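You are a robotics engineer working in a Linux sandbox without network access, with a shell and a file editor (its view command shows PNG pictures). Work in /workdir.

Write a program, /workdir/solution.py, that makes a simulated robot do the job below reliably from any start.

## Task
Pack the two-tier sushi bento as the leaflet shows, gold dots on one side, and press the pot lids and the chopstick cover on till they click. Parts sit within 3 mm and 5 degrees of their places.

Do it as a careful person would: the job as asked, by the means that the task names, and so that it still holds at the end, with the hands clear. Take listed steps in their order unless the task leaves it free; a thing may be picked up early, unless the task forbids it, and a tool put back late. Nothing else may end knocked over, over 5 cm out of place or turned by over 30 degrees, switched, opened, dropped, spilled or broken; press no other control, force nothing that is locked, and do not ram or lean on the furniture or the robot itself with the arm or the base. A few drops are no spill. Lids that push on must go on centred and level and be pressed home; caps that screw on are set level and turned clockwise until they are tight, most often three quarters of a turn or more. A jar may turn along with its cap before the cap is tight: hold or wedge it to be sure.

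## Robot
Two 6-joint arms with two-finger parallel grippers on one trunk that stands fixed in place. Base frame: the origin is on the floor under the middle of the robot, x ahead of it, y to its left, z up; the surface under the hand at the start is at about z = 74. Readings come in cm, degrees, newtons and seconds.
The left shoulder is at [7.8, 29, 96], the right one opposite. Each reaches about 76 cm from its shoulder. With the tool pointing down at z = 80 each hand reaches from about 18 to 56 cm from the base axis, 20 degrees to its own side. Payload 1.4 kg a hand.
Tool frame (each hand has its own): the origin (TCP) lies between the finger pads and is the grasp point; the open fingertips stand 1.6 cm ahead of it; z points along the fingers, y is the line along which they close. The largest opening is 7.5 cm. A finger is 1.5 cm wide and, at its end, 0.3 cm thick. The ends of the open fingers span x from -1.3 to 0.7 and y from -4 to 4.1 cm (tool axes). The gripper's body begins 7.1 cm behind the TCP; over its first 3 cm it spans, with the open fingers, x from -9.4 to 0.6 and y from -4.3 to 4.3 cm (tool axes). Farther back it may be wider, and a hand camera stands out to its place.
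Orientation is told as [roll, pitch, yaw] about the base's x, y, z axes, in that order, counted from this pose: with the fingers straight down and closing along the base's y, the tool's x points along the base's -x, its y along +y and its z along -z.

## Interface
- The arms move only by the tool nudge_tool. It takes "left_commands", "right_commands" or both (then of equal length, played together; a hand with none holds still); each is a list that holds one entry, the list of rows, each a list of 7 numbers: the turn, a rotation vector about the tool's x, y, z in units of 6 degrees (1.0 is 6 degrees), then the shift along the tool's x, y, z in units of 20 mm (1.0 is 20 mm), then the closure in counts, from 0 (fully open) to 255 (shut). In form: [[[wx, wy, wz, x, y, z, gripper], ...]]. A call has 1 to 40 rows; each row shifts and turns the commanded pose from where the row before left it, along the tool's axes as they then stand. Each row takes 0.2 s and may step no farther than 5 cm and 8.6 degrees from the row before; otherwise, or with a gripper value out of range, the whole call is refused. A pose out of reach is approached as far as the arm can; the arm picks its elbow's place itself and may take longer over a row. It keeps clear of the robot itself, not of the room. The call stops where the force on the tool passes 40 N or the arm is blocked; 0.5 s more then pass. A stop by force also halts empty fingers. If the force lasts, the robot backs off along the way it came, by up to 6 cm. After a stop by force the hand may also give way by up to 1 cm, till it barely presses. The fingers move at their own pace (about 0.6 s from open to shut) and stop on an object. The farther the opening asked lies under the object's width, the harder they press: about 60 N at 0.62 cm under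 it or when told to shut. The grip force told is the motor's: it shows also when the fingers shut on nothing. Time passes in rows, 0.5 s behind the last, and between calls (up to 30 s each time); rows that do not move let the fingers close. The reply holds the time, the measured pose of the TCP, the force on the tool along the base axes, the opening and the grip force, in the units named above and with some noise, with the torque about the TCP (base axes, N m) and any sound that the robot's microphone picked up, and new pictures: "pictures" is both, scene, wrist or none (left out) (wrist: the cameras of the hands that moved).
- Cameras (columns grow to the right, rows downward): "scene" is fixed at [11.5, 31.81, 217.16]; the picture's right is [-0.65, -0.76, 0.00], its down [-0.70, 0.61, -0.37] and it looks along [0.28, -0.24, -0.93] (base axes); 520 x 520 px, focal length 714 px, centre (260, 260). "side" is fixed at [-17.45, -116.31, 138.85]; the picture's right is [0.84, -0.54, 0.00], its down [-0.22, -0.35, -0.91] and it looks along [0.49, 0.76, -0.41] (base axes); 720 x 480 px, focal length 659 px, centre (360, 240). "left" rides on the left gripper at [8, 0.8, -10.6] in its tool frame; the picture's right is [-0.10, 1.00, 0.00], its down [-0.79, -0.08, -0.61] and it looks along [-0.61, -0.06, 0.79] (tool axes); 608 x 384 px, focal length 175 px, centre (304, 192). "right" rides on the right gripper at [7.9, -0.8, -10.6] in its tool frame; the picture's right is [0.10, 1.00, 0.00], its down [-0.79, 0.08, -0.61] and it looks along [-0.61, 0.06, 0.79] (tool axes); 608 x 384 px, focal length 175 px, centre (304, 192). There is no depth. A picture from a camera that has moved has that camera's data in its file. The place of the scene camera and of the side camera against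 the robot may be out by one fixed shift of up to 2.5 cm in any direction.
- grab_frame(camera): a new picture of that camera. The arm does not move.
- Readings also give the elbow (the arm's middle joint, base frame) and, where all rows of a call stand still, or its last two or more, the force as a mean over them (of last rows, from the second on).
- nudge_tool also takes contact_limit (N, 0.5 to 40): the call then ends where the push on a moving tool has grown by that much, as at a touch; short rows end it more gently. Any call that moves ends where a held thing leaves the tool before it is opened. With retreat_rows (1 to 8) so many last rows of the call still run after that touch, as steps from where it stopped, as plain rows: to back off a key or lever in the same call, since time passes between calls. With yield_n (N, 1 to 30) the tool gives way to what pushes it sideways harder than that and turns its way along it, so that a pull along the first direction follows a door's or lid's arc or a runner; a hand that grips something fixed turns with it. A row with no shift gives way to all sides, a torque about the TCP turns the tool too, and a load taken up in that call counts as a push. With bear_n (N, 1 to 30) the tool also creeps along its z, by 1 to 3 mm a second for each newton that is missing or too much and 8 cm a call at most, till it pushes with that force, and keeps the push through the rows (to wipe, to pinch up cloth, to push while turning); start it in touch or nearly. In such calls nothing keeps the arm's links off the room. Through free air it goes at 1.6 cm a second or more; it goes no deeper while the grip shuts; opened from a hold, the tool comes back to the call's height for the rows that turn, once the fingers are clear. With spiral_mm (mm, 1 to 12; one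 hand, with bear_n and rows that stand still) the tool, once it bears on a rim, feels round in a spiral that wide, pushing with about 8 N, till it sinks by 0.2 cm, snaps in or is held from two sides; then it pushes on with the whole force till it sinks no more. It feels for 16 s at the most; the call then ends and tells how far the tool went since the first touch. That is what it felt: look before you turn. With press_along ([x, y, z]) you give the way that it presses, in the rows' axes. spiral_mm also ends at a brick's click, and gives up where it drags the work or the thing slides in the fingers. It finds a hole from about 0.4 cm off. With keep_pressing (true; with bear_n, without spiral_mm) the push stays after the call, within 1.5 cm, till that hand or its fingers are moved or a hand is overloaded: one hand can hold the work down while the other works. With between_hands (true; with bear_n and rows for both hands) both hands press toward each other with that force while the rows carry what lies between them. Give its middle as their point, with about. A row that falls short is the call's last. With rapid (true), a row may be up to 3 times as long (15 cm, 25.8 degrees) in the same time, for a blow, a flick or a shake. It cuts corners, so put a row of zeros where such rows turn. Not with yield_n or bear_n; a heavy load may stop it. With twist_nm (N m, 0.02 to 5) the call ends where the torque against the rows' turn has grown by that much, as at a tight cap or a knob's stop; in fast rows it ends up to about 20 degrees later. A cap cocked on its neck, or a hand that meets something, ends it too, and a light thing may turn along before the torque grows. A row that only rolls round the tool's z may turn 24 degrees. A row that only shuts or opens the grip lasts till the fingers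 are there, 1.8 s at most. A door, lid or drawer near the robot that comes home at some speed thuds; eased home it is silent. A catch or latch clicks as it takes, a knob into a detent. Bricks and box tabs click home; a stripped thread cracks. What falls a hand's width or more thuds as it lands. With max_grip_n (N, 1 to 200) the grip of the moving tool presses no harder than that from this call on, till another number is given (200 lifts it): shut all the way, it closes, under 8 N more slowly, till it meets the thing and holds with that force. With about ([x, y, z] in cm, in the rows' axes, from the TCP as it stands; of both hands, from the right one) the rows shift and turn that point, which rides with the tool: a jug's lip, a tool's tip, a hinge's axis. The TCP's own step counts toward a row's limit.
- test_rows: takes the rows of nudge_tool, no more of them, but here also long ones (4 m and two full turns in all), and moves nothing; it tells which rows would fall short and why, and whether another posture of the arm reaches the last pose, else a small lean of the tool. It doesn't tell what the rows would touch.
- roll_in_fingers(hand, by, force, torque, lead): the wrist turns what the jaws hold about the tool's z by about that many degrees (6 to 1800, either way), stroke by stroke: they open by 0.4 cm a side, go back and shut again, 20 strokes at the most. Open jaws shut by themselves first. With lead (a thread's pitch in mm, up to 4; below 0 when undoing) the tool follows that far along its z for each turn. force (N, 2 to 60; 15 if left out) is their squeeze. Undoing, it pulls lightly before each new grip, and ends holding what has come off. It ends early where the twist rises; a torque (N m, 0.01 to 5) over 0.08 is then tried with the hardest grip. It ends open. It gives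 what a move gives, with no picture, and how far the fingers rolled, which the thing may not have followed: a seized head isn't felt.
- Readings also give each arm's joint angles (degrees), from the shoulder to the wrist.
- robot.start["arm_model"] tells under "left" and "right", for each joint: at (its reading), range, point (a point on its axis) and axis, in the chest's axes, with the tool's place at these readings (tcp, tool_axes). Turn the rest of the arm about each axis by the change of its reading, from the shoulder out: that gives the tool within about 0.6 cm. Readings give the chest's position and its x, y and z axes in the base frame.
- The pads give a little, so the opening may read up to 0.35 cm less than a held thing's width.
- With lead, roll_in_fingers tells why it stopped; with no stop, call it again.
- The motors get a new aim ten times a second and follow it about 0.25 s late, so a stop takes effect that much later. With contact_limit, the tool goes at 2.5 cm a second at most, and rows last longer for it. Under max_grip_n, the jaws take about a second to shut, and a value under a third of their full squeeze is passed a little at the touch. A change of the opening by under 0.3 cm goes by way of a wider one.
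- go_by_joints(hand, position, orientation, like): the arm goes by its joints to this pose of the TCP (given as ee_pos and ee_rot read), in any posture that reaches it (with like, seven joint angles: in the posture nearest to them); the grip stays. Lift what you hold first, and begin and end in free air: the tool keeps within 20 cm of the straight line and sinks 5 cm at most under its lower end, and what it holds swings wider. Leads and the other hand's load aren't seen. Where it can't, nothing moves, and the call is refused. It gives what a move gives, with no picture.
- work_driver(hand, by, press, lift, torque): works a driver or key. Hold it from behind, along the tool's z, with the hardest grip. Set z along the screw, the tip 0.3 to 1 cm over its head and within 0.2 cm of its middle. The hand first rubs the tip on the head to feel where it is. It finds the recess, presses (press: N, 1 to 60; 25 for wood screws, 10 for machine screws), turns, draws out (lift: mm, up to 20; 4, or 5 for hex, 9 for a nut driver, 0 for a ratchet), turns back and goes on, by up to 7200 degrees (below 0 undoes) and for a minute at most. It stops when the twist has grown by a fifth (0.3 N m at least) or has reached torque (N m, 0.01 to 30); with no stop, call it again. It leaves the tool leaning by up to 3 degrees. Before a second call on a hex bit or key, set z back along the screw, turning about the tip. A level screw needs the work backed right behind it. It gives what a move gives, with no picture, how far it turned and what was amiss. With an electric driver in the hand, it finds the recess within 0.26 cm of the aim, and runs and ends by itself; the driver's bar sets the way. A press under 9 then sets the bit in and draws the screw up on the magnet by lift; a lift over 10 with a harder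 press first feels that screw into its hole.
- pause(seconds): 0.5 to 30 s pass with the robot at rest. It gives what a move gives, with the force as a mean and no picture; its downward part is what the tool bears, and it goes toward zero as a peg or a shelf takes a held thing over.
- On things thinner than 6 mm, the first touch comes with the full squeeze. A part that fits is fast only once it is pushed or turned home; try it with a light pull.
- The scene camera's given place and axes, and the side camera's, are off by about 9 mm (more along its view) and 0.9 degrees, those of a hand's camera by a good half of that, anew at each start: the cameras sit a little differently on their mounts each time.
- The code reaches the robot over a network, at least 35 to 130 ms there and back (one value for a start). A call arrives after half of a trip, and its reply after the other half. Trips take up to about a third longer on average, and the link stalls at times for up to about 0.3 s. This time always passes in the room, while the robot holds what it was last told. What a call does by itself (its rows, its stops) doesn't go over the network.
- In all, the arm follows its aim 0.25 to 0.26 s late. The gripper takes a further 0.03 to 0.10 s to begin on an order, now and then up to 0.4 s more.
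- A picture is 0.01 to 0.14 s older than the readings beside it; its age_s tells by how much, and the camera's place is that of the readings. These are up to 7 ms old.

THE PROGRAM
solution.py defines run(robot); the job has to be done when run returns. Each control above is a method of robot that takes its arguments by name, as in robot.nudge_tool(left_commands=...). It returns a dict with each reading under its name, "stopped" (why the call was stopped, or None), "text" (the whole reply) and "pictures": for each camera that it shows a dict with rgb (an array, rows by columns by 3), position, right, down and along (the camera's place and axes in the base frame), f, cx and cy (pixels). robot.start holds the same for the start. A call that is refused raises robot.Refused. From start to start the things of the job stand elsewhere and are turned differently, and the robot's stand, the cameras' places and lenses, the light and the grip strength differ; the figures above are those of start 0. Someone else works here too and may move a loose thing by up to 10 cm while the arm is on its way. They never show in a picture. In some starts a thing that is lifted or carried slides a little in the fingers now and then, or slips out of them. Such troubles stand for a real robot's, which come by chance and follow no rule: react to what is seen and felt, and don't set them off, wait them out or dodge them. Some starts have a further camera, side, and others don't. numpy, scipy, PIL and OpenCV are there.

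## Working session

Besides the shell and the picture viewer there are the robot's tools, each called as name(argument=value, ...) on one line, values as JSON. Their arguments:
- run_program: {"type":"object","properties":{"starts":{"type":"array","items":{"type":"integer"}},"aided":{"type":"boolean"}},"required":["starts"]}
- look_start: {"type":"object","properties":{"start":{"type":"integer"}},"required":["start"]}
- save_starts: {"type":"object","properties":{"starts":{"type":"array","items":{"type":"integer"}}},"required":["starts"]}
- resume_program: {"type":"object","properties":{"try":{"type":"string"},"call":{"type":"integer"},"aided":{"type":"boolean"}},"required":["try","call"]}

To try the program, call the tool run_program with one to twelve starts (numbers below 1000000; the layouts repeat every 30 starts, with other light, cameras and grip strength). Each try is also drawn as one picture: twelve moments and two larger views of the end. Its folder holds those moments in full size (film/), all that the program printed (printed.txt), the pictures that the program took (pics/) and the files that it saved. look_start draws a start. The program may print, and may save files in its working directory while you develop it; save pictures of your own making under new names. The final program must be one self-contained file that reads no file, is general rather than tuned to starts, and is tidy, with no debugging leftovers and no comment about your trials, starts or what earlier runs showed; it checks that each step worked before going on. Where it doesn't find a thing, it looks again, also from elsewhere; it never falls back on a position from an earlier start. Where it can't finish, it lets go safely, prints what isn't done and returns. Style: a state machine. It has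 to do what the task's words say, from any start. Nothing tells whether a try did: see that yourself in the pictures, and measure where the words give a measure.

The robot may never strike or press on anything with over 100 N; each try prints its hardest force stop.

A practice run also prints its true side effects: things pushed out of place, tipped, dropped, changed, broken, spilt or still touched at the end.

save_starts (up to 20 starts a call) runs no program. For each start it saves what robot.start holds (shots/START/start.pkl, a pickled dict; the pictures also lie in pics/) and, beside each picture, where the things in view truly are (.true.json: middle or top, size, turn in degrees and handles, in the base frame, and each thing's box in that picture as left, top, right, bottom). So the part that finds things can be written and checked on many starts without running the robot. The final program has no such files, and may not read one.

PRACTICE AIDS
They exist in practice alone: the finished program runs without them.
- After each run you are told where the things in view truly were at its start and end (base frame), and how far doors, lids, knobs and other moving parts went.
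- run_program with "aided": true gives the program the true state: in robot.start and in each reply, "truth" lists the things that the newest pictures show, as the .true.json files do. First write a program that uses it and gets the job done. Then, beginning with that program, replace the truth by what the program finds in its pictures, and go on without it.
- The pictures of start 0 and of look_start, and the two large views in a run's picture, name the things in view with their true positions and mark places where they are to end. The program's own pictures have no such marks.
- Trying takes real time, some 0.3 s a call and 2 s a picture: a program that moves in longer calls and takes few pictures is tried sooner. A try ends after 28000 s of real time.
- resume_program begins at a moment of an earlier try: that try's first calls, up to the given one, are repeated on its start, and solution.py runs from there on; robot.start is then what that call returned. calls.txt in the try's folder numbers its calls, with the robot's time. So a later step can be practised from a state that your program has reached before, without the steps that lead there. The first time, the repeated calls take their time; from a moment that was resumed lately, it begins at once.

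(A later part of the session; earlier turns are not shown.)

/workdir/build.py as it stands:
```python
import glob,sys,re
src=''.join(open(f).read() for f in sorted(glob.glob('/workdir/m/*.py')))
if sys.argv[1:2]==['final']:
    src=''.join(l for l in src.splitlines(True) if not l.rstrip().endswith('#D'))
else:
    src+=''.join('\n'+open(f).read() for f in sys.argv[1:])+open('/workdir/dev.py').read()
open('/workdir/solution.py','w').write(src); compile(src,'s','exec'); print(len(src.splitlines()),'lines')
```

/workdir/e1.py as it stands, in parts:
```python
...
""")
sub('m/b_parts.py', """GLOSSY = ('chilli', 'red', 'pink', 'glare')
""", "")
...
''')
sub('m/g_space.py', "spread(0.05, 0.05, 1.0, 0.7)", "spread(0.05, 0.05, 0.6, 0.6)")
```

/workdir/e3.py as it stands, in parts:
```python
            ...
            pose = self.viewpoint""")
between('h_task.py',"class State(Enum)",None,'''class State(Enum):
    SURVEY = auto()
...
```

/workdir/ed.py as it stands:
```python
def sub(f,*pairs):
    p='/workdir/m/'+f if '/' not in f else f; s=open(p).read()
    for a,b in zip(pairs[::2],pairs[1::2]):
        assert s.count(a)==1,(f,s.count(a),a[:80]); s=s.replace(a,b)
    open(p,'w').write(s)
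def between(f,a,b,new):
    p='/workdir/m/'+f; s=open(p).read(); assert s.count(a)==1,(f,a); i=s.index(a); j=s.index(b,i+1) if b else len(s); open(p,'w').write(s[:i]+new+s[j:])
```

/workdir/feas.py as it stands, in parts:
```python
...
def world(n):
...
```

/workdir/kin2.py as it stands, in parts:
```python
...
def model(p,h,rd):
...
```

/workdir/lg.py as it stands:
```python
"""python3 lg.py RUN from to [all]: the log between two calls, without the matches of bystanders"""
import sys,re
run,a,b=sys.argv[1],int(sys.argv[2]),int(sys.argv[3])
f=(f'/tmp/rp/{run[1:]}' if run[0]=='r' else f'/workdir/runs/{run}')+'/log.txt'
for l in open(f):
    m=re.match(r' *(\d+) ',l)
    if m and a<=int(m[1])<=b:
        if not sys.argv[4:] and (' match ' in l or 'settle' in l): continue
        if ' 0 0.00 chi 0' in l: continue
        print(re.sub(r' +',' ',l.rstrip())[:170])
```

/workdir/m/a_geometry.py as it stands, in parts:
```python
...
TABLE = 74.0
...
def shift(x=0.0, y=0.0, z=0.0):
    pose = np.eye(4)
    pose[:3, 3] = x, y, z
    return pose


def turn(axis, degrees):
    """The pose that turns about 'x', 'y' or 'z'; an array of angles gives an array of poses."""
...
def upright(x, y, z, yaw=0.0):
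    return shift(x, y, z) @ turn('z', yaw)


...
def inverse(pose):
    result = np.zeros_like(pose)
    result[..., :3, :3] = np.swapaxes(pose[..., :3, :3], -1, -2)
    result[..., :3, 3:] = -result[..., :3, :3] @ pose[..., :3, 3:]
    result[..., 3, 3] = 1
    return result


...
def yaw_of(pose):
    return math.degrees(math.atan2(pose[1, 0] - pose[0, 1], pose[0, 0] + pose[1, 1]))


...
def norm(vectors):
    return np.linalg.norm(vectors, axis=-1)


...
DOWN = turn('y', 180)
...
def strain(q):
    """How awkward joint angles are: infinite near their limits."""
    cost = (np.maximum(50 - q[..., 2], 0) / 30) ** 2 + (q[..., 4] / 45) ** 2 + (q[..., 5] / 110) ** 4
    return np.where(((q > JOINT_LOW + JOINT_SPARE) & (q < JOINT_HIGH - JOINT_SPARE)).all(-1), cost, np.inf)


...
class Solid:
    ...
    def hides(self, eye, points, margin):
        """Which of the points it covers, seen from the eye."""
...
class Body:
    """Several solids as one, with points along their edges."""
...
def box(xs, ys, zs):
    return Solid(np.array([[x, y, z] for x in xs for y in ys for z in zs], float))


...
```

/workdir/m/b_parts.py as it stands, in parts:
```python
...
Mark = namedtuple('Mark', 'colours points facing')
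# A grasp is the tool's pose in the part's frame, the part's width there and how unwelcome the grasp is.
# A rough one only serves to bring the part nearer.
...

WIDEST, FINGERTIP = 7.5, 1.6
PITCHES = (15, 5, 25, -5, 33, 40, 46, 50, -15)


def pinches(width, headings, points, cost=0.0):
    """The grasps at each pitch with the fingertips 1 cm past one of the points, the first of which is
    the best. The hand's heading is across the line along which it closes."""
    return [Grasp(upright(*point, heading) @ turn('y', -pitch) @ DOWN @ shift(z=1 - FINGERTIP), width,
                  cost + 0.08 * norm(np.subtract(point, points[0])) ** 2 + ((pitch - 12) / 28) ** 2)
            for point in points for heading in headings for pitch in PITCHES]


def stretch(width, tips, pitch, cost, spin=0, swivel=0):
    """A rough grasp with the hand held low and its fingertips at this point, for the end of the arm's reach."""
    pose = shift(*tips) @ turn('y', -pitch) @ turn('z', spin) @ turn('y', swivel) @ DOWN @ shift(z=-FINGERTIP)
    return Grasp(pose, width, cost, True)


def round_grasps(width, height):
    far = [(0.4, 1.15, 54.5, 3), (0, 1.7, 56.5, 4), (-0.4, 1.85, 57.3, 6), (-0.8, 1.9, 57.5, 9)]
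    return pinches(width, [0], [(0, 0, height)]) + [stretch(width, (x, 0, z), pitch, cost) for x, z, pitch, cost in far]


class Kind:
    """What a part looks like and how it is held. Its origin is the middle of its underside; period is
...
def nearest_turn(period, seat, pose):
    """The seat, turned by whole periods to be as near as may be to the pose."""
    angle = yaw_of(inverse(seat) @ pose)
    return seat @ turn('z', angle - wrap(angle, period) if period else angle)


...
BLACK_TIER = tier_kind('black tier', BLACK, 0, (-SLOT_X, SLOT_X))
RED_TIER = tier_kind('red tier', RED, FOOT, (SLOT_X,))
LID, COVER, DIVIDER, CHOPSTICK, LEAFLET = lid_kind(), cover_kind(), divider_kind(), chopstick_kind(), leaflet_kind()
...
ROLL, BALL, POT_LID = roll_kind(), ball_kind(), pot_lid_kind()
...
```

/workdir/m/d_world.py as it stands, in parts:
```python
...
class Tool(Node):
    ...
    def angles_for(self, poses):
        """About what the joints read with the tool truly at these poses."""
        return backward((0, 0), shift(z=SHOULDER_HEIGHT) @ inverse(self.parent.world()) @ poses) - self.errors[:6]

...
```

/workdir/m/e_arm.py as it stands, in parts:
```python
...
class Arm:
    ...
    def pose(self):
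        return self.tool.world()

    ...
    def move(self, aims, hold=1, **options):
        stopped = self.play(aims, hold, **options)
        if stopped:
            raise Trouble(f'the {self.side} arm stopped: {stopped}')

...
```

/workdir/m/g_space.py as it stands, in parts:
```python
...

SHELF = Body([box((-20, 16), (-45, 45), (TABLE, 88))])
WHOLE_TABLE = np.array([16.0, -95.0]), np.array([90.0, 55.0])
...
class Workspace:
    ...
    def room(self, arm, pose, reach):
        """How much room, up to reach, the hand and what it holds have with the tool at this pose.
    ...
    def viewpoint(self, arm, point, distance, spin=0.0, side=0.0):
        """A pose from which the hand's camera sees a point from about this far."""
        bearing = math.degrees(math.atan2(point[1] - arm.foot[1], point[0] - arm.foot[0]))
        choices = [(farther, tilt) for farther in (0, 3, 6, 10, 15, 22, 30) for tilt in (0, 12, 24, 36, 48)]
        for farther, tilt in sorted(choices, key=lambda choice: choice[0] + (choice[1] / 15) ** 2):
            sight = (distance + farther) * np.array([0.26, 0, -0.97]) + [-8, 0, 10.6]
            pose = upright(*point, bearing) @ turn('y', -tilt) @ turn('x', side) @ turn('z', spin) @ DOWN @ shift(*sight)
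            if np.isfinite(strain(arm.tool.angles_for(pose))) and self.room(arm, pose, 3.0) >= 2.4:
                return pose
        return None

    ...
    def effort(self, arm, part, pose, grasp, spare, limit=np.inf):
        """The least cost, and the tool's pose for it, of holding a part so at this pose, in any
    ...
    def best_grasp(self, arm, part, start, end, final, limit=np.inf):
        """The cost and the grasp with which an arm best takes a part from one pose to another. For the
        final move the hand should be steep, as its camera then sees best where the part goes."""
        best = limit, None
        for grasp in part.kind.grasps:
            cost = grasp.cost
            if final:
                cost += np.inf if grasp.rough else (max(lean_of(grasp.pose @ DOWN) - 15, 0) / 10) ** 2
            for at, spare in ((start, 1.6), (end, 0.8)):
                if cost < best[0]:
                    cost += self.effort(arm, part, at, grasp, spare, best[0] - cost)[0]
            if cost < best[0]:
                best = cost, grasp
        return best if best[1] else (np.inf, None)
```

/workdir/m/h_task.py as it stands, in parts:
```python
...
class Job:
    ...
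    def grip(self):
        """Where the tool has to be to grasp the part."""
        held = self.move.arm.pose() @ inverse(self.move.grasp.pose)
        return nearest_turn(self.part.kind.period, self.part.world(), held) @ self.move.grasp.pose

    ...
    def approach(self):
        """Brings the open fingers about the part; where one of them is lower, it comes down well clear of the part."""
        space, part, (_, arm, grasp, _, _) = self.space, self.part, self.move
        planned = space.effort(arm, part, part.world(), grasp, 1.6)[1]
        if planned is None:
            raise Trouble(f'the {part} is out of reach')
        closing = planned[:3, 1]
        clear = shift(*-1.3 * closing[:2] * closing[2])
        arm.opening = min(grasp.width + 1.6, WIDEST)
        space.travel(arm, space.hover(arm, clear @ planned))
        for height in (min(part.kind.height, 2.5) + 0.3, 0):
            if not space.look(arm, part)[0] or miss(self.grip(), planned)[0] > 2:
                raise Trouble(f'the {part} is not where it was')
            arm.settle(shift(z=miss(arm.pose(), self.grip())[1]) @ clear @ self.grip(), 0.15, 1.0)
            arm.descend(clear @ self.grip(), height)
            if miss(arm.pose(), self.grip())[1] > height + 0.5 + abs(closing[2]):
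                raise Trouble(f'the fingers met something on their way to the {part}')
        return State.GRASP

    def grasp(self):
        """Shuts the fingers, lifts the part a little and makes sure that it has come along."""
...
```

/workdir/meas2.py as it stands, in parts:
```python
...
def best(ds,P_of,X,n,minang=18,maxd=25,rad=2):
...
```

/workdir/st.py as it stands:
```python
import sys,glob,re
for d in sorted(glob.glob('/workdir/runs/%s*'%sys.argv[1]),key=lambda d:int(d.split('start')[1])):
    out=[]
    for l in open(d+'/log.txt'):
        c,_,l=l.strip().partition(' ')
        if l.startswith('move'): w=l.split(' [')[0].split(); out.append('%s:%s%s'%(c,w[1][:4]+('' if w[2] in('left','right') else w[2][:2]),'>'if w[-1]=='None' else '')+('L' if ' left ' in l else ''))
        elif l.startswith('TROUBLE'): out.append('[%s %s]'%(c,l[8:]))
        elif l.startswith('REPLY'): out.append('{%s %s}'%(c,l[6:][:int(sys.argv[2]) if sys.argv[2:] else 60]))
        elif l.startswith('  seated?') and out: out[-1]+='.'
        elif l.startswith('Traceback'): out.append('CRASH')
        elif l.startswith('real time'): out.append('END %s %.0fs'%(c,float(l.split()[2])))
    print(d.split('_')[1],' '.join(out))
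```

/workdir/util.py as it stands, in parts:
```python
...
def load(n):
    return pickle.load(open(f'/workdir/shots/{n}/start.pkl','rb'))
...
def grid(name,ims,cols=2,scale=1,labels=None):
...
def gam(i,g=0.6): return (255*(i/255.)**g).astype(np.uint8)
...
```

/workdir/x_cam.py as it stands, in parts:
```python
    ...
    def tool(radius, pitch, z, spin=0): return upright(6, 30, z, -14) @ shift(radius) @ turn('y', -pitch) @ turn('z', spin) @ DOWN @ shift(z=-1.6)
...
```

```bash
cd /workdir && export OMP_NUM_THREADS=1 && python3 - <<'E'
from feas import *
for n,k in ((27,DIVIDER),(12,BALL),(17,RED_TIER),(0,DIVIDER)):
    sp=world(n)
    for p in sp.model.parts:
        if p.kind is k:
            print(n,p,p.pose[:3,3],'%.0f'%yaw_of(p.pose),[round(float(sp.best_grasp(a,p,p.world(),p.world(),False)[0]),1) for a in sp.arms],[(str(o),o.pose[:2,3].round(1).tolist(),round(yaw_of(o.pose))) for o in sp.model.parts if o is not p and o.kind is not k and norm(o.pose[:2,3]-p.pose[:2,3])<p.kind.radius+o.kind.radius+4])
    print('  black',[p.pose[:2,3] for p in sp.model.parts if p.kind is BLACK_TIER])
E
```

```text
27 divider [19.5 24.6 74.4] -81 [inf, inf] []
27 divider [22.6 25.1 74.4] -81 [1.2, 0.7] []
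27 divider [25.8 25.6 74.4] -81 [1.6, 0.7] []
  black [array([ 37.9, -15.6])]
12 rice ball [19.6  5.2 74. ] -54 [inf, inf] []
  black [array([ 39.2, -16.6])]
17 red tier [ 65.7 -62.1  74. ] 95 [2.7, inf] [('lid', [39.5, -54.0], -90)]
  black [array([ 47.3, -31.7])]
0 divider [39.4 24.3 74.4] -81 [4.0, 0.8] []
0 divider [42.6 24.8 74.4] -81 [6.7, 0.8] []
0 divider [45.7 25.3 74.4] -81 [inf, 0.9] []
  black [array([50.7, -9.5])]
```

```bash
cd /workdir && python3 - <<'E'
from util import *
import numpy as np
ims=[]
for n in (27,12,0):
    p=load(n)['pictures']; print(list(p))
    ims.append(gam(p['scene']['rgb']))
    ims.append(gam(p['side' if 'side' in p else 'left']['rgb']))
import cv2
ims=[cv2.copyMakeBorder(i,0,520-i.shape[0],0,720-i.shape[1],0) for i in ims]
grid('a',ims,2,1)
E
```

```text
['scene', 'right', 'left', 'side']
['scene', 'right', 'left', 'side']
['scene', 'right', 'left', 'side']
```

View /workdir/v/a.png

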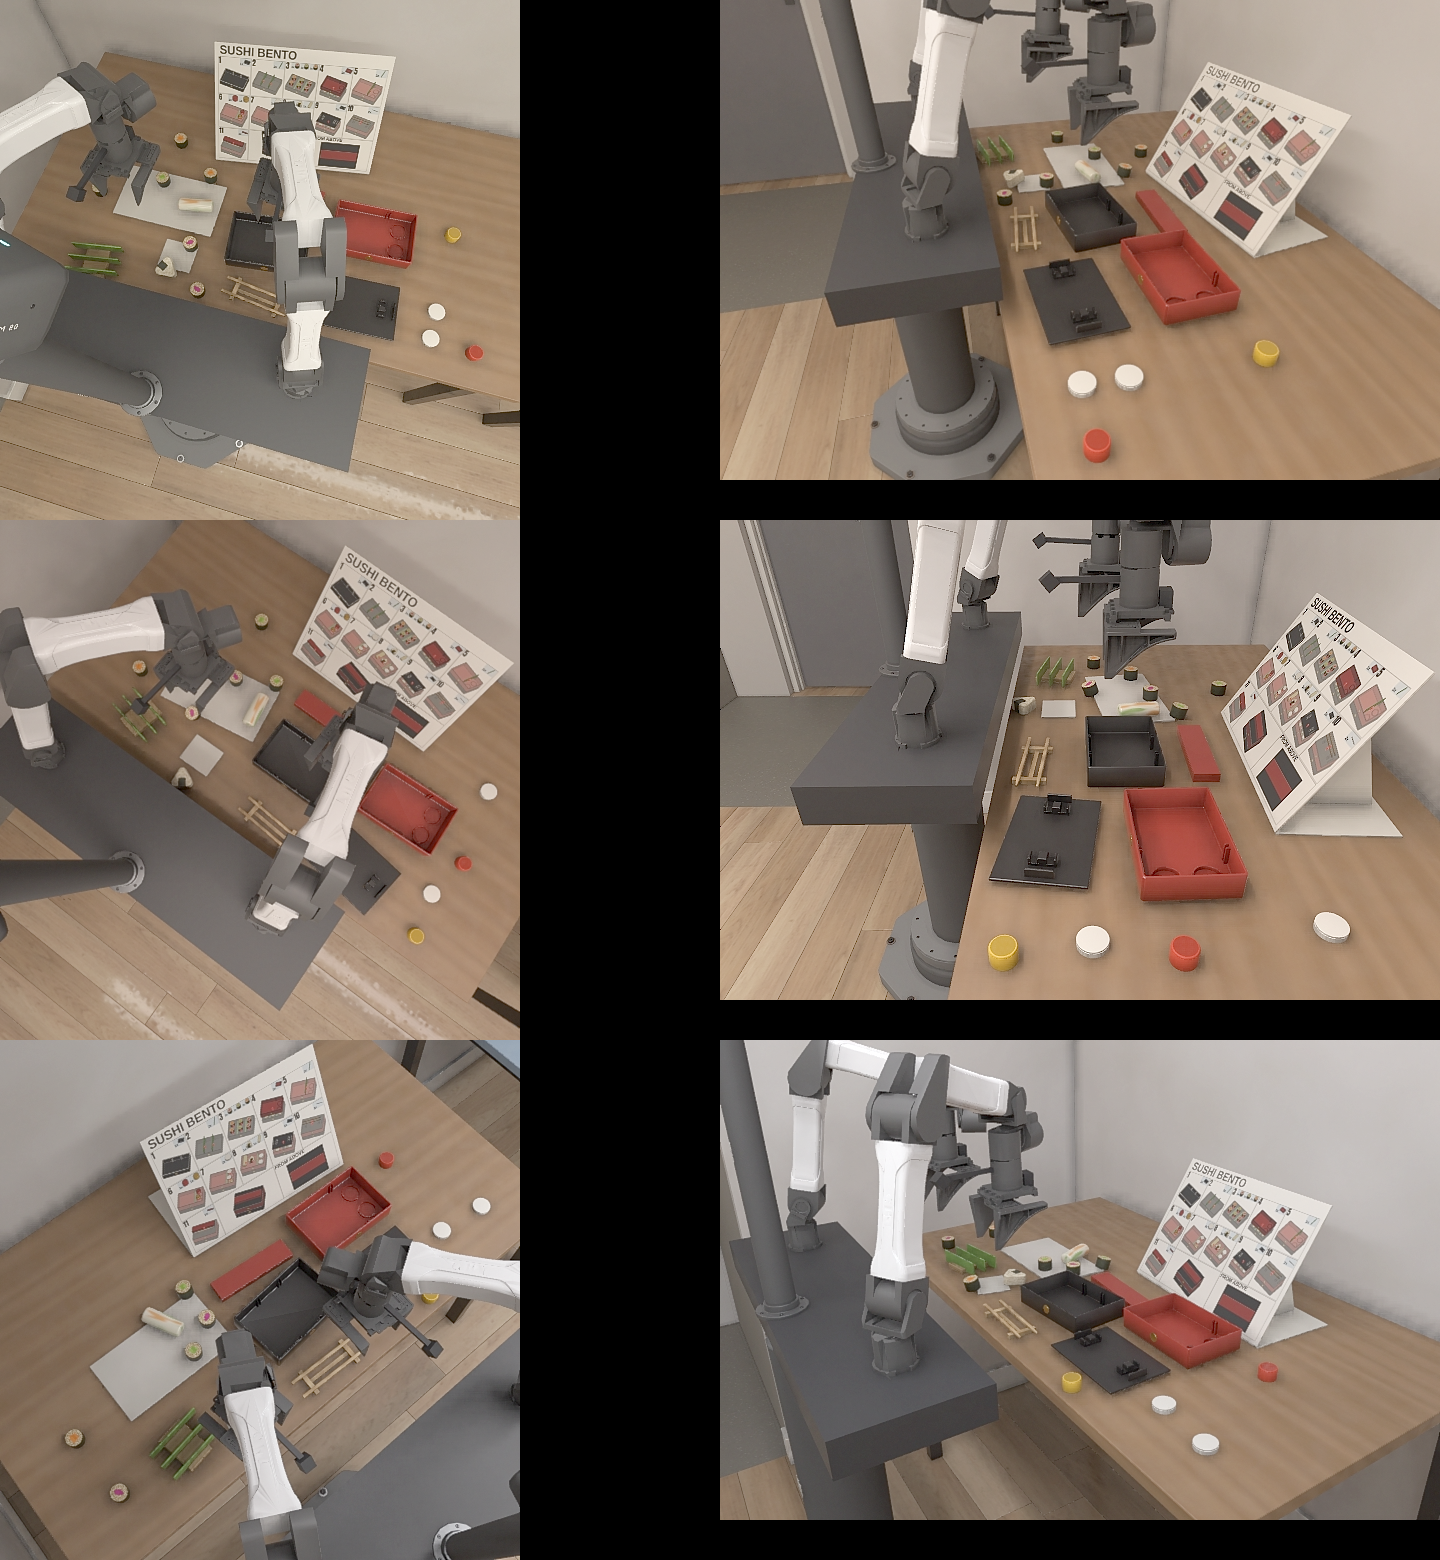

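```bash
cd /workdir && python3 - <<'E'
from ed import *
between('b_parts.py',"# A grasp is the tool's pose",'def stretch(','''
WIDEST, FINGERTIP = 7.5, 1.6
# The hand's pitch, and how far it leans aside to keep clear of something as it takes a part.
SLANTS = [(pitch, 0) for pitch in (15, 5, 25, -5, 33, 40, 46, 50, -15, -25, -35)] + [(5, -7), (5, 7), (5, -12), (5, 12)]


class Grasp(namedtuple('Grasp', 'pose width cost rough lean', defaults=(False, 0))):
    """The tool's pose in the frame of the held part, the part's width there and how unwelcome the grasp
    is. A rough one only serves to bring the part nearer."""

    def reaching(self):
        """The grasp as it is before the fingers shut and right the part."""
        return self._replace(pose=self.pose @ turn('x', self.lean))


def pinches(width, headings, points, cost=0.0):
    """The grasps with the fingertips 1 cm past one of the points, the first of which is the best. The
    hand's heading is across the line along which it closes."""
    return [Grasp(upright(*point, heading) @ turn('y', -pitch) @ DOWN @ shift(z=1 - FINGERTIP), width,
                  cost + 0.08 * math.dist(point, points[0]) ** 2 + ((pitch - 12) / 28) ** 2 + abs(lean), False, lean)
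            for point in points for heading in headings for pitch, lean in SLANTS]


''')
sub('g_space.py','''            for at, spare in ((start, 1.6), (end, 0.8)):
                if cost < best[0]:
                    cost += self.effort(arm, part, at, grasp, spare, best[0] - cost)[0]''','''            for at, held, spare in ((start, grasp.reaching(), 1.6), (end, grasp, 0.8)):
                if cost < best[0]:
                    cost += self.effort(arm, part, at, held, spare, best[0] - cost)[0]''',
'SHELF = Body([box((-20, 16), (-45, 45), (TABLE, 88))])','SHELF_BOX = box((-20, 16), (-45, 45), (TABLE, 88))\nSHELF = Body([SHELF_BOX])',
'for tilt in (0, 12, 24, 36, 48)]','for tilt in (0, 12, 24, 36, 48, -15, -30)]',
'''            if np.isfinite(strain(arm.tool.angles_for(pose))) and self.room(arm, pose, 3.0) >= 2.4:''','''            hidden = SHELF_BOX.hides((pose @ arm.camera.pose)[:3, 3], point[None], 2.0)[0] and point[0] > 18
            if np.isfinite(strain(arm.tool.angles_for(pose))) and not hidden and self.room(arm, pose, 3.0) >= 2.4:''')
sub('h_task.py','''        held = self.move.arm.pose() @ inverse(self.move.grasp.pose)
        return nearest_turn(self.part.kind.period, self.part.world(), held) @ self.move.grasp.pose''','''        grasp = self.move.grasp.reaching()
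        return nearest_turn(self.part.kind.period, self.part.world(), self.move.arm.pose() @ inverse(grasp.pose)) @ grasp.pose''',
'space.effort(arm, part, part.world(), grasp, 1.6)[1]','space.effort(arm, part, part.world(), grasp.reaching(), 1.6)[1]')
E
cat > x_last.py <<'E'


def hook(job, state):
    if state.name == 'CHOOSE' and not any(job.placed):
        for i in list(range(8)) + list(range(9, 16)): job.placed[i] = True
    return state
E
export OMP_NUM_THREADS=1; python3 feas.py 12 27 && python3 build.py x_last.py
```

```text
12 -90  div:R2 div:R2 car:L1 car:L0 avo:R2 avo:L5 cab:R2 cab:R1 red:R1 div:R1 chi:R0 pea:R0 ric:R1 ric:~r3 lid:R2 3s
27 -84  div:L1 div:R2 car:L1 car:L2 avo:L2 avo:L1 cab:R1 cab:R1 red:R1 div:~l6 chi:R0 pea:R2 ric:L2 ric:R1 lid:R2 3s
2187 lines
```

run_program(starts=[3,12,17,27], aided=true)

```text
start 3: the program ran to its end; ended at 583 s after 349 calls; force stops 0; side effects: none; picture: runs/020_start3/film.png
truly, at the start (base frame, cm): black bento tier middle [49.1, -21.3, 76.1], turned -95.0 degrees; red bento tier middle [56.7, -47.8, 76.4], turned -83.0 degrees; bento divider middle [30.4, 17.7, 75.9], turned -87.0 degrees; bento divider middle [33.5, 17.9, 75.9], turned -87.0 degrees; bento divider middle [36.7, 18.1, 75.9], turned -87.0 degrees; carrot maki middle [59.3, -2.1, 75.9], turned -13.0 degrees; carrot maki middle [44.2, 21.1, 75.6], turned 0.0 degrees; avocado maki middle [30.8, -7.4, 75.3], turned -135.0 degrees; avocado maki middle [29.9, 5.7, 75.3], turned 92.0 degrees; cabbage maki middle [53.2, -3.4, 75.9], turned -134.0 degrees; cabbage maki middle [56.2, 27.8, 75.3], turned -78.0 degrees; rice paper roll middle [43.4, -0.6, 75.5], turned 177.0 degrees; rice ball middle [46.6, 11.5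, 75.9], turned 179.0 degrees; peanut sauce pot middle [31.7, -59.0, 75.1], turned 1.0 degrees; chilli sauce pot middle [44.5, -62.9, 75.1], turned 96.0 degrees; bento lid middle [38.8, -44.4, 75.2], turned -83.0 degrees
truly, at the end (base frame, cm): black bento tier middle [49.1, -21.4, 76.1], turned -95.0 degrees; red bento tier middle [49.2, -21.4, 80.0], turned -95.0 degrees; bento divider middle [30.4, 17.7, 75.9], turned -87.0 degrees; bento divider middle [33.5, 17.9, 75.9], turned -87.0 degrees; bento divider middle [36.7, 18.1, 75.9], turned -87.0 degrees; carrot maki middle [59.3, -2.1, 75.9], turned -13.0 degrees; carrot maki middle [44.2, 21.1, 75.6], turned 0.0 degrees; avocado maki middle [30.8, -7.4, 75.3], turned -135.0 degrees; avocado maki middle [29.9, 5.7, 75.3], turned 92.0 degrees; cabbage maki middle [53.2, -3.4, 75.9], turned -134.0 degrees; cabbage maki middle [56.2, 27.8, 75.3], turned -78.0 degrees; rice paper roll middle [43.4, -0.6, 75.5], turned 177.0 degrees; rice ball middle [46.6, 11.5, 75.9], turned 179.0 degrees; peanut sauce pot middle [31.7, -59.0, 75.1], turned 1.0 degrees; chilli sauce pot middle [44.5, -62.9, 75.1], turned 96.0 degrees; bento lid middle [38.5, -43.6, 75.2], turned -82.0 degrees
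Not done: lid, chopstick, chopstick, chopstick cover
Because the left arm stopped: stopped in row 31 (left hand): the arm was blocked (forearm on something outside); the commanded pose is now the measured one

start 12: the program ran to its end; ended at 1182 s after 880 calls; force stops 0; side effects: none; picture: runs/020_start12/film.png
truly, at the start (base frame, cm): black bento tier middle [39.2, -16.6, 76.1], turned -90.0 degrees; red bento tier middle [44.8, -43.8, 76.4], turned -89.0 degrees; bento divider middle [22.9, 24.2, 75.9], turned -102.0 degrees; bento divider middle [26.0, 23.6, 75.9], turned -102.0 degrees; bento divider middle [29.2, 22.9, 75.9], turned -102.0 degrees; carrot maki middle [44.8, 22.0, 75.9], turned 42.0 degrees; carrot maki middle [35.9, 31.6, 75.3], turned -141.0 degrees; avocado maki middle [53.0, 0.5, 75.7], turned -2.0 degrees; avocado maki middle [64.9, 13.6, 75.3], turned -143.0 degrees; cabbage maki middle [48.1, 9.6, 75.9], turned 13.0 degrees; cabbage maki middle [34.3, 12.9, 75.8], turned 174.0 degrees; rice paper roll middle [44.2, 0.6, 76.1], turned -82.0 degrees; rice ball middle [19.6, 5.2, 75.3], turned -54.0 degrees; peanut sauce pot middle [21.6, -61.8, 75.1], turned -30.0 degrees; chilli sauce pot middle [42.3, -62.2, 75.1], turned 74.0 degrees; bento lid middle [26.4, -40.8, 75.2], turned -98.0 degrees
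truly, at the end (base frame, cm): black bento tier middle [38.7, -16.8, 76.1], turned -89.0 degrees; red bento tier middle [38.6, -16.9, 80.0], turned -89.0 degrees; bento divider middle [22.9, 24.2, 75.9], turned -102.0 degrees; bento divider middle [26.0, 23.6, 75.9], turned -102.0 degrees; bento divider middle [29.2, 22.9, 75.9], turned -102.0 degrees; carrot maki middle [44.8, 22.0, 75.9], turned 42.0 degrees; carrot maki middle [35.9, 31.6, 75.3], turned -141.0 degrees; avocado maki middle [53.0, 0.5, 75.7], turned -2.0 degrees; avocado maki middle [64.9, 13.6, 75.3], turned -143.0 degrees; cabbage maki middle [48.1, 9.6, 75.9], turned 13.0 degrees; cabbage maki middle [34.3, 12.9, 75.8], turned 174.0 degrees; rice paper roll middle [44.2, 0.6, 76.1], turned -82.0 degrees; rice ball middle [19.6, 5.2, 75.3], turned -54.0 degrees; peanut sauce pot middle [21.6, -61.8, 75.1], turned -30.0 degrees; chilli sauce pot middle [42.3, -62.2, 75.1], turned 74.0 degrees; bento lid middle [26.4, -39.7, 75.2], turned -98.0 degrees
Not done: lid, chopstick, chopstick, chopstick cover
Because the lid does not go in

start 17: the program ran to its end; ended at 1538 s after 1174 calls; force stops 0; side effects: none; picture: runs/020_start17/film.png
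truly, at the start (base frame, cm): black bento tier middle [47.3, -31.7, 76.1], turned -94.0 degrees; red bento tier middle [65.7, -62.1, 76.4], turned 95.0 degrees; bento divider middle [31.4, 3.2, 75.9], turned -63.0 degrees; bento divider middle [34.2, 4.7, 75.9], turned -63.0 degrees; bento divider middle [37.1, 6.1, 75.9], turned -63.0 degrees; carrot maki middle [72.3, 3.4, 75.3], turned -16.0 degrees; carrot maki middle [41.5, -5.8, 75.6], turned -80.0 degrees; avocado maki middle [60.7, 2.5, 75.9], turned 104.0 degrees; avocado maki middle [68.9, 13.3, 75.3], turned -148.0 degrees; cabbage maki middle [54.8, 3.7, 75.9], turned 175.0 degrees; cabbage maki middle [44.9, 11.4, 75.6], turned -144.0 degrees; rice paper roll middle [63.0, -9.2, 75.9], turned -39.0 degrees; rice ball middle [40.1, -14.3, 75.8], turned 116.0 degrees; peanut sauce pot middle [32.4, -69.6, 75.1], turned 15.0 degrees; chilli sauce pot middle [32.7, -77.2, 75.1], turned -156.0 degrees; bento lid middle [39.5, -54.0, 75.2], turned -90.0 degrees
truly, at the end (base frame, cm): black bento tier middle [46.9, -31.6, 76.1], turned -92.0 degrees; red bento tier middle [46.8, -31.5, 80.0], turned -92.0 degrees; bento divider middle [31.4, 3.2, 75.9], turned -63.0 degrees; bento divider middle [34.2, 4.7, 75.9], turned -63.0 degrees; bento divider middle [37.1, 6.1, 75.9], turned -63.0 degrees; carrot maki middle [72.3, 3.4, 75.3], turned -16.0 degrees; carrot maki middle [41.5, -5.8, 75.6], turned -80.0 degrees; avocado maki middle [60.7, 2.5, 75.9], turned 104.0 degrees; avocado maki middle [68.9, 13.3, 75.3], turned -148.0 degrees; cabbage maki middle [54.8, 3.7, 75.9], turned 175.0 degrees; cabbage maki middle [44.9, 11.4, 75.6], turned -144.0 degrees; rice paper roll middle [63.0, -9.2,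 75.9], turned -39.0 degrees; rice ball middle [40.1, -14.3, 75.8], turned 116.0 degrees; peanut sauce pot middle [32.4, -69.6, 75.1], turned 15.0 degrees; chilli sauce pot middle [32.7, -77.2, 75.1], turned -156.0 degrees; bento lid middle [39.2, -52.3, 75.2], turned -88.0 degrees
Not done: lid, chopstick, chopstick, chopstick cover
Because the right hand is held back

start 27: the program ran to its end; ended at 1113 s after 828 calls; force stops 0; side effects: none; picture: runs/020_start27/film.png
truly, at the start (base frame, cm): black bento tier middle [37.9, -15.6, 76.1], turned -84.0 degrees; red bento tier middle [47.0, -40.2, 76.4], turned -88.0 degrees; bento divider middle [19.5, 24.6, 75.9], turned -81.0 degrees; bento divider middle [22.6, 25.1, 75.9], turned -81.0 degrees; bento divider middle [25.8, 25.6, 75.9], turned -81.0 degrees; carrot maki middle [61.9, 15.9, 75.3], turned -98.0 degrees; carrot maki middle [53.1, 4.5, 75.6], turned 121.0 degrees; avocado maki middle [41.8, 31.9, 75.3], turned 180.0 degrees; avocado maki middle [48.6, 16.3, 75.9], turned 146.0 degrees; cabbage maki middle [32.7, 3.4, 75.8], turned 80.0 degrees; cabbage maki middle [21.8, -2.0, 75.3], turned 21.0 degrees; rice paper roll middle [43.6, 5.5, 76.1], turned 10.0 degrees; rice ball middle [24.9, 6.6, 75.7], turned 153.0 degrees; peanut sauce pot middle [52.7, -60.1, 75.1], turned 16.0 degrees; chilli sauce pot middle [24.1, -68.4, 75.1], turned 77.0 degrees; bento lid middle [28.4, -39.8, 75.2], turned -88.0 degrees
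truly, at the end (base frame, cm): black bento tier middle [37.5, -15.7, 76.1], turned -83.0 degrees; red bento tier middle [37.4, -15.8, 80.0], turned -83.0 degrees; bento divider middle [19.5, 24.6, 75.9], turned -81.0 degrees; bento divider middle [22.6, 25.1, 75.9], turned -81.0 degrees; bento divider middle [25.8, 25.6, 75.9], turned -81.0 degrees; carrot maki middle [61.9, 15.9, 75.3], turned -98.0 degrees; carrot maki middle [53.1, 4.5, 75.6], turned 121.0 degrees; avocado maki middle [41.8, 31.9, 75.3], turned 180.0 degrees; avocado maki middle [48.6, 16.3, 75.9], turned 146.0 degrees; cabbage maki middle [32.7, 3.4, 75.8], turned 80.0 degrees; cabbage maki middle [21.8, -2.0, 75.3], turned 21.0 degrees; rice paper roll middle [43.6, 5.5, 76.1], turned 10.0 degrees; rice ball middle [24.9, 6.6, 75.7], turned 153.0 degrees; peanut sauce pot middle [52.7, -60.1, 75.1], turned 16.0 degrees; chilli sauce pot middle [24.1, -68.4, 75.1], turned 77.0 degrees; bento lid middle [28.3, -38.9, 75.2], turned -89.0 degrees
Not done: lid, chopstick, chopstick, chopstick cover
Because the right hand is held back
```

```bash
cd /workdir && python3 st.py 020 30 | cut -c1-900
```

```text
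start3 42:redti. 95:lid.......... [306 the lid does not go in] {308 None [] {'the right upper arm } {309 None [] {'the right upper arm } [309 the right hand is held back] {310 None [] {'the right upper arm } {311 None [] {'the right upper arm } [311 the right hand is held back] [328 the lid is not where it was] {332 None [] {'the left forearm lea} {333 None [] {'the left forearm lea} [333 the left hand is held back] {336 None [] {'the left forearm lea} {337 None [] {'the left forearm lea} [337 the left hand is held back] {340 None [] {'the left forearm lea} {341 None [] {'the left forearm lea} [341 the left hand is held back] {344 None [] {'the left forearm lea} {345 None [] {'the left forearm lea} [345 the left hand is held back] {348 stopped in row 31 (left hand):} [348 the left arm stopped: stopped in row 31 (left hand): the arm was blocked (forearm on something outside); the commande
start12 46:redti. 107:lid.......... [328 the lid does not go in] {329 None [] {'the right upper arm } {330 None [] {'the right upper arm } [330 the right hand is held back] {331 None [] {'the right upper arm } {332 None [] {'the right upper arm } [332 the right hand is held back] [353 the lid is not where it was] 359:lid.......... [593 the lid does not go in] {594 None [] {'the right upper arm } {595 None [] {'the right upper arm } [595 the right hand is held back] 617:lid [630 the fingers missed the lid] [638 the lid is not where it was] 644:lid.......... [861 the lid does not go in] END 880 1025s
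start17 45:redti [71 the right hand is held back] [80 the right hand is held back] [88 the right hand is held back] 109:redti......... 364:lid.......... [603 the lid does not go in] {605 None [] {'the right upper arm } {606 None [] {'the right upper arm } [606 the right hand is held back] {607 None [] {'the right upper arm } {608 None [] {'the right upper arm } [608 the right hand is held back] [629 the lid is not where it was] 635:lid.......... [887 the lid does not go in] {889 None [] {'the right upper arm } {890 None [] {'the right upper arm } [890 the right hand is held back] [910 the lid is not where it was] 916:lid.......... [1153 the lid does not go in] {1155 None [] {'the right upper arm } {1156 None [] {'the right upper arm } [1156 the right hand is held back] END 1174 1363s
start27 46:redti. 106:lid.......... [332 the lid does not go in] {333 None [] {'the right upper arm } {334 None [] {'the right upper arm } [334 the right hand is held back] {335 None [] {'the right upper arm } {336 None [] {'the right upper arm } [336 the right hand is held back] [355 the lid is not where it was] 361:lid.......... [571 the lid does not go in] {572 None [] {'the right upper arm } {573 None [] {'the right upper arm } [573 the right hand is held back] [591 the lid is not where it was] 597:lid.......... [808 the lid does not go in] {810 None [] {'the right upper arm } {811 None [] {'the right upper arm } [811 the right hand is held back] END 828 976s
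```

```bash
cd /workdir && python3 lg.py 020_start3 95 150 | grep -v "descend\|snap" | head -50; grep -h "REPLY" runs/020_start3/log.txt | cut -c1-330 | sed -n '1p;5p'; python3 lg.py 020_start3 304 350 | grep -v "TRUTH\|REPLY\|descend" | head -40
```

```text
 95 TRUTH lid [ 0.05 -0.12 0.06] yaw 0.4 lean 0.1/0
 95 STATE PLAN 20 lid real 194
 95 move lid right 1.6 red tier [ 5.95 0. 2.8 0. -4.97 0. ]
 95 STATE APPROACH 20 lid real 194
 95 route 0.3 0 2
 96 swing right 17 [-35.1 39.15 78.7 58.19 -2.84 -51.05] lead [-0.27 0.13 -0.39]
 97 TRUTH lid [ 0.05 -0.14 0.05] yaw 0.4 lean 0.0/0
 102 TRUTH lid [ 0.06 -0.16 0.05] yaw 0.5 lean 0.0/0
 107 STATE GRASP 20 lid real 203
 108 TRUTH lid [ 0.07 -0.2 0.05] yaw 0.6 lean 0.1/0
 112 width 3.96 4.0 41.9 [-0.03 -0.05 0.06 -0.04 -0.04 0.02]
 115 TRUTH lid [ 0.11 -0.39 0.05] yaw 0.5 lean 0.2/0
 115 in hand [-0.11 -0.06 -0.02 -0.22 0.06 0.06]
 115 STATE CARRY 20 lid real 211
 116 route 0.3 0 7
 117 swing right 33 [20.9 47.89 37.61 91.76 5.69 59.69] lead [-0.07 -0.09 0.12]
 117 STATE SET_DOWN 20 lid real 217
 118 TRUTH lid [0.19 0.57 0.26] yaw 0.5 lean 0.7/1 rel [0.2 0.58 0.26]
 118 TRUTH red tier [-0.01 -0.01 0. ] yaw -0.0 lean 0.1/0
 118 align 1.10: 0.19 6.81 0.9
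 125 TRUTH lid [0.08 0.55 0.27] yaw 0.1 lean 0.1/0 rel [0.11 0.64 0.27]
 125 TRUTH red tier [-0.03 -0.09 0. ] yaw 0.0 lean 0.1/0
 125 align 1.10: 0.10 2.92 0.1
 132 TRUTH lid [0.15 0.54 0.29] yaw 1.1 lean 0.6/0 rel [0.18 0.62 0.29]
 132 TRUTH red tier [-0.03 -0.09 0. ] yaw 0.0 lean 0.1/0
 132 align 1.10: 0.09 1.04 0.6
 141 TRUTH lid [0.1 0.69 0.26] yaw 0.4 lean 1.7/1 rel [0.13 0.77 0.26]
 141 TRUTH red tier [-0.03 -0.08 0. ] yaw 0.0 lean 0.1/0
 141 seated? [0. 0.] [ 0.13 -0.03 0.61 -0.55 1.55 0.31] 0
 145 TRUTH lid [0.12 0.72 0.31] yaw 0.4 lean 1.7/1 rel [0.15 0.8 0.31]
 145 TRUTH red tier [-0.03 -0.08 0. ] yaw 0.0 lean 0.1/0
 145 align 1.10: 0.27 1.46 1.7
 308 REPLY None [] {'the right upper arm leant on something, up to 7 N': ''}
 332 REPLY None [] {'the left forearm leant on something, up to 14 N': ''}
 304 snap 66 ['lid', 'red tier'] [True, None]
 304 seated? [-0.1 0.1] [ 0.1 -0.16 0.46 0.01 1.65 -0.21] 0
 306 TROUBLE the lid does not go in
 306 STATE RECOVER 20 lid real 412
 307 route 0.3 0 2
 308 swing right 34 [-85.16 -19.43 103.49 77.92 -1.31 3.67] lead [ 0.4 3.67 -0.73]
 309 TROUBLE the right hand is held back
 309 STATE RECOVER 20 lid real 421
 309 route 0.3 0 0
 310 swing right 9 [-85.39 -19.71 103.79 77.86 -0.71 2.75] lead [ 0.25 3.55 -0.67]
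 311 TROUBLE the right hand is held back
 311 STATE RECOVER 20 lid real 424
 311 STATE PUT_BACK 20 lid real 424
 311 route 0.3 0 2
 312 swing right 22 [-35.53 37.62 78.19 60.35 -3.45 -50.82] lead [ 0.1 0.26 -0.13]
 326 STATE LOCATE 20 lid real 440
 326 route 0.3 0 2
 327 swing right 17 [-26.48 42.96 62.84 73.68 0.47 -3.62] lead [-0.02 0.17 -0.3 ]
 328 snap 67 ['lid'] [False]
 328 TROUBLE the lid is not where it was
 328 STATE RECOVER 20 lid real 443
 328 route 0.3 0 0
 329 swing right 23 [-84.72 -19.95 104.62 85.13 0.01 -0.47] lead [-0.14 0.08 -0.15]
 329 route 0.3 0 0
 330 swing left 21 [-84.55 -20.38 105.12 85.36 -0.04 -0.25] lead [-0.13 -0.23 -0.05]
 331 found lid [ 0.29 28. 51.25 3. ]
 331 STATE CHOOSE 20 lid real 448
 331 STATE LOCATE 20 lid real 448
 331 route 0.3 0 0
 332 swing left 32 [41.99 29.94 89.94 56.18 0.59 -3.09] lead [-1.03 1.44 -0.68]
 333 TROUBLE the left hand is held back
 333 STATE RECOVER 20 lid real 451
 333 route 0.3 0 0
 334 swing left 32 [-84.5 -19.88 105.01 84.77 -0.25 -0.3 ] lead [-0.12 0.09 0.04]
 335 STATE CHOOSE 20 lid real 455
 335 STATE LOCATE 20 lid real 455
 335 route 0.3 0 0
 336 swing left 32 [42.04 29.65 89.7 56.94 0.2 -3.03] lead [-1.02 1.57 -0.96]
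 337 TROUBLE the left hand is held back
 337 STATE RECOVER 20 lid real 459
```

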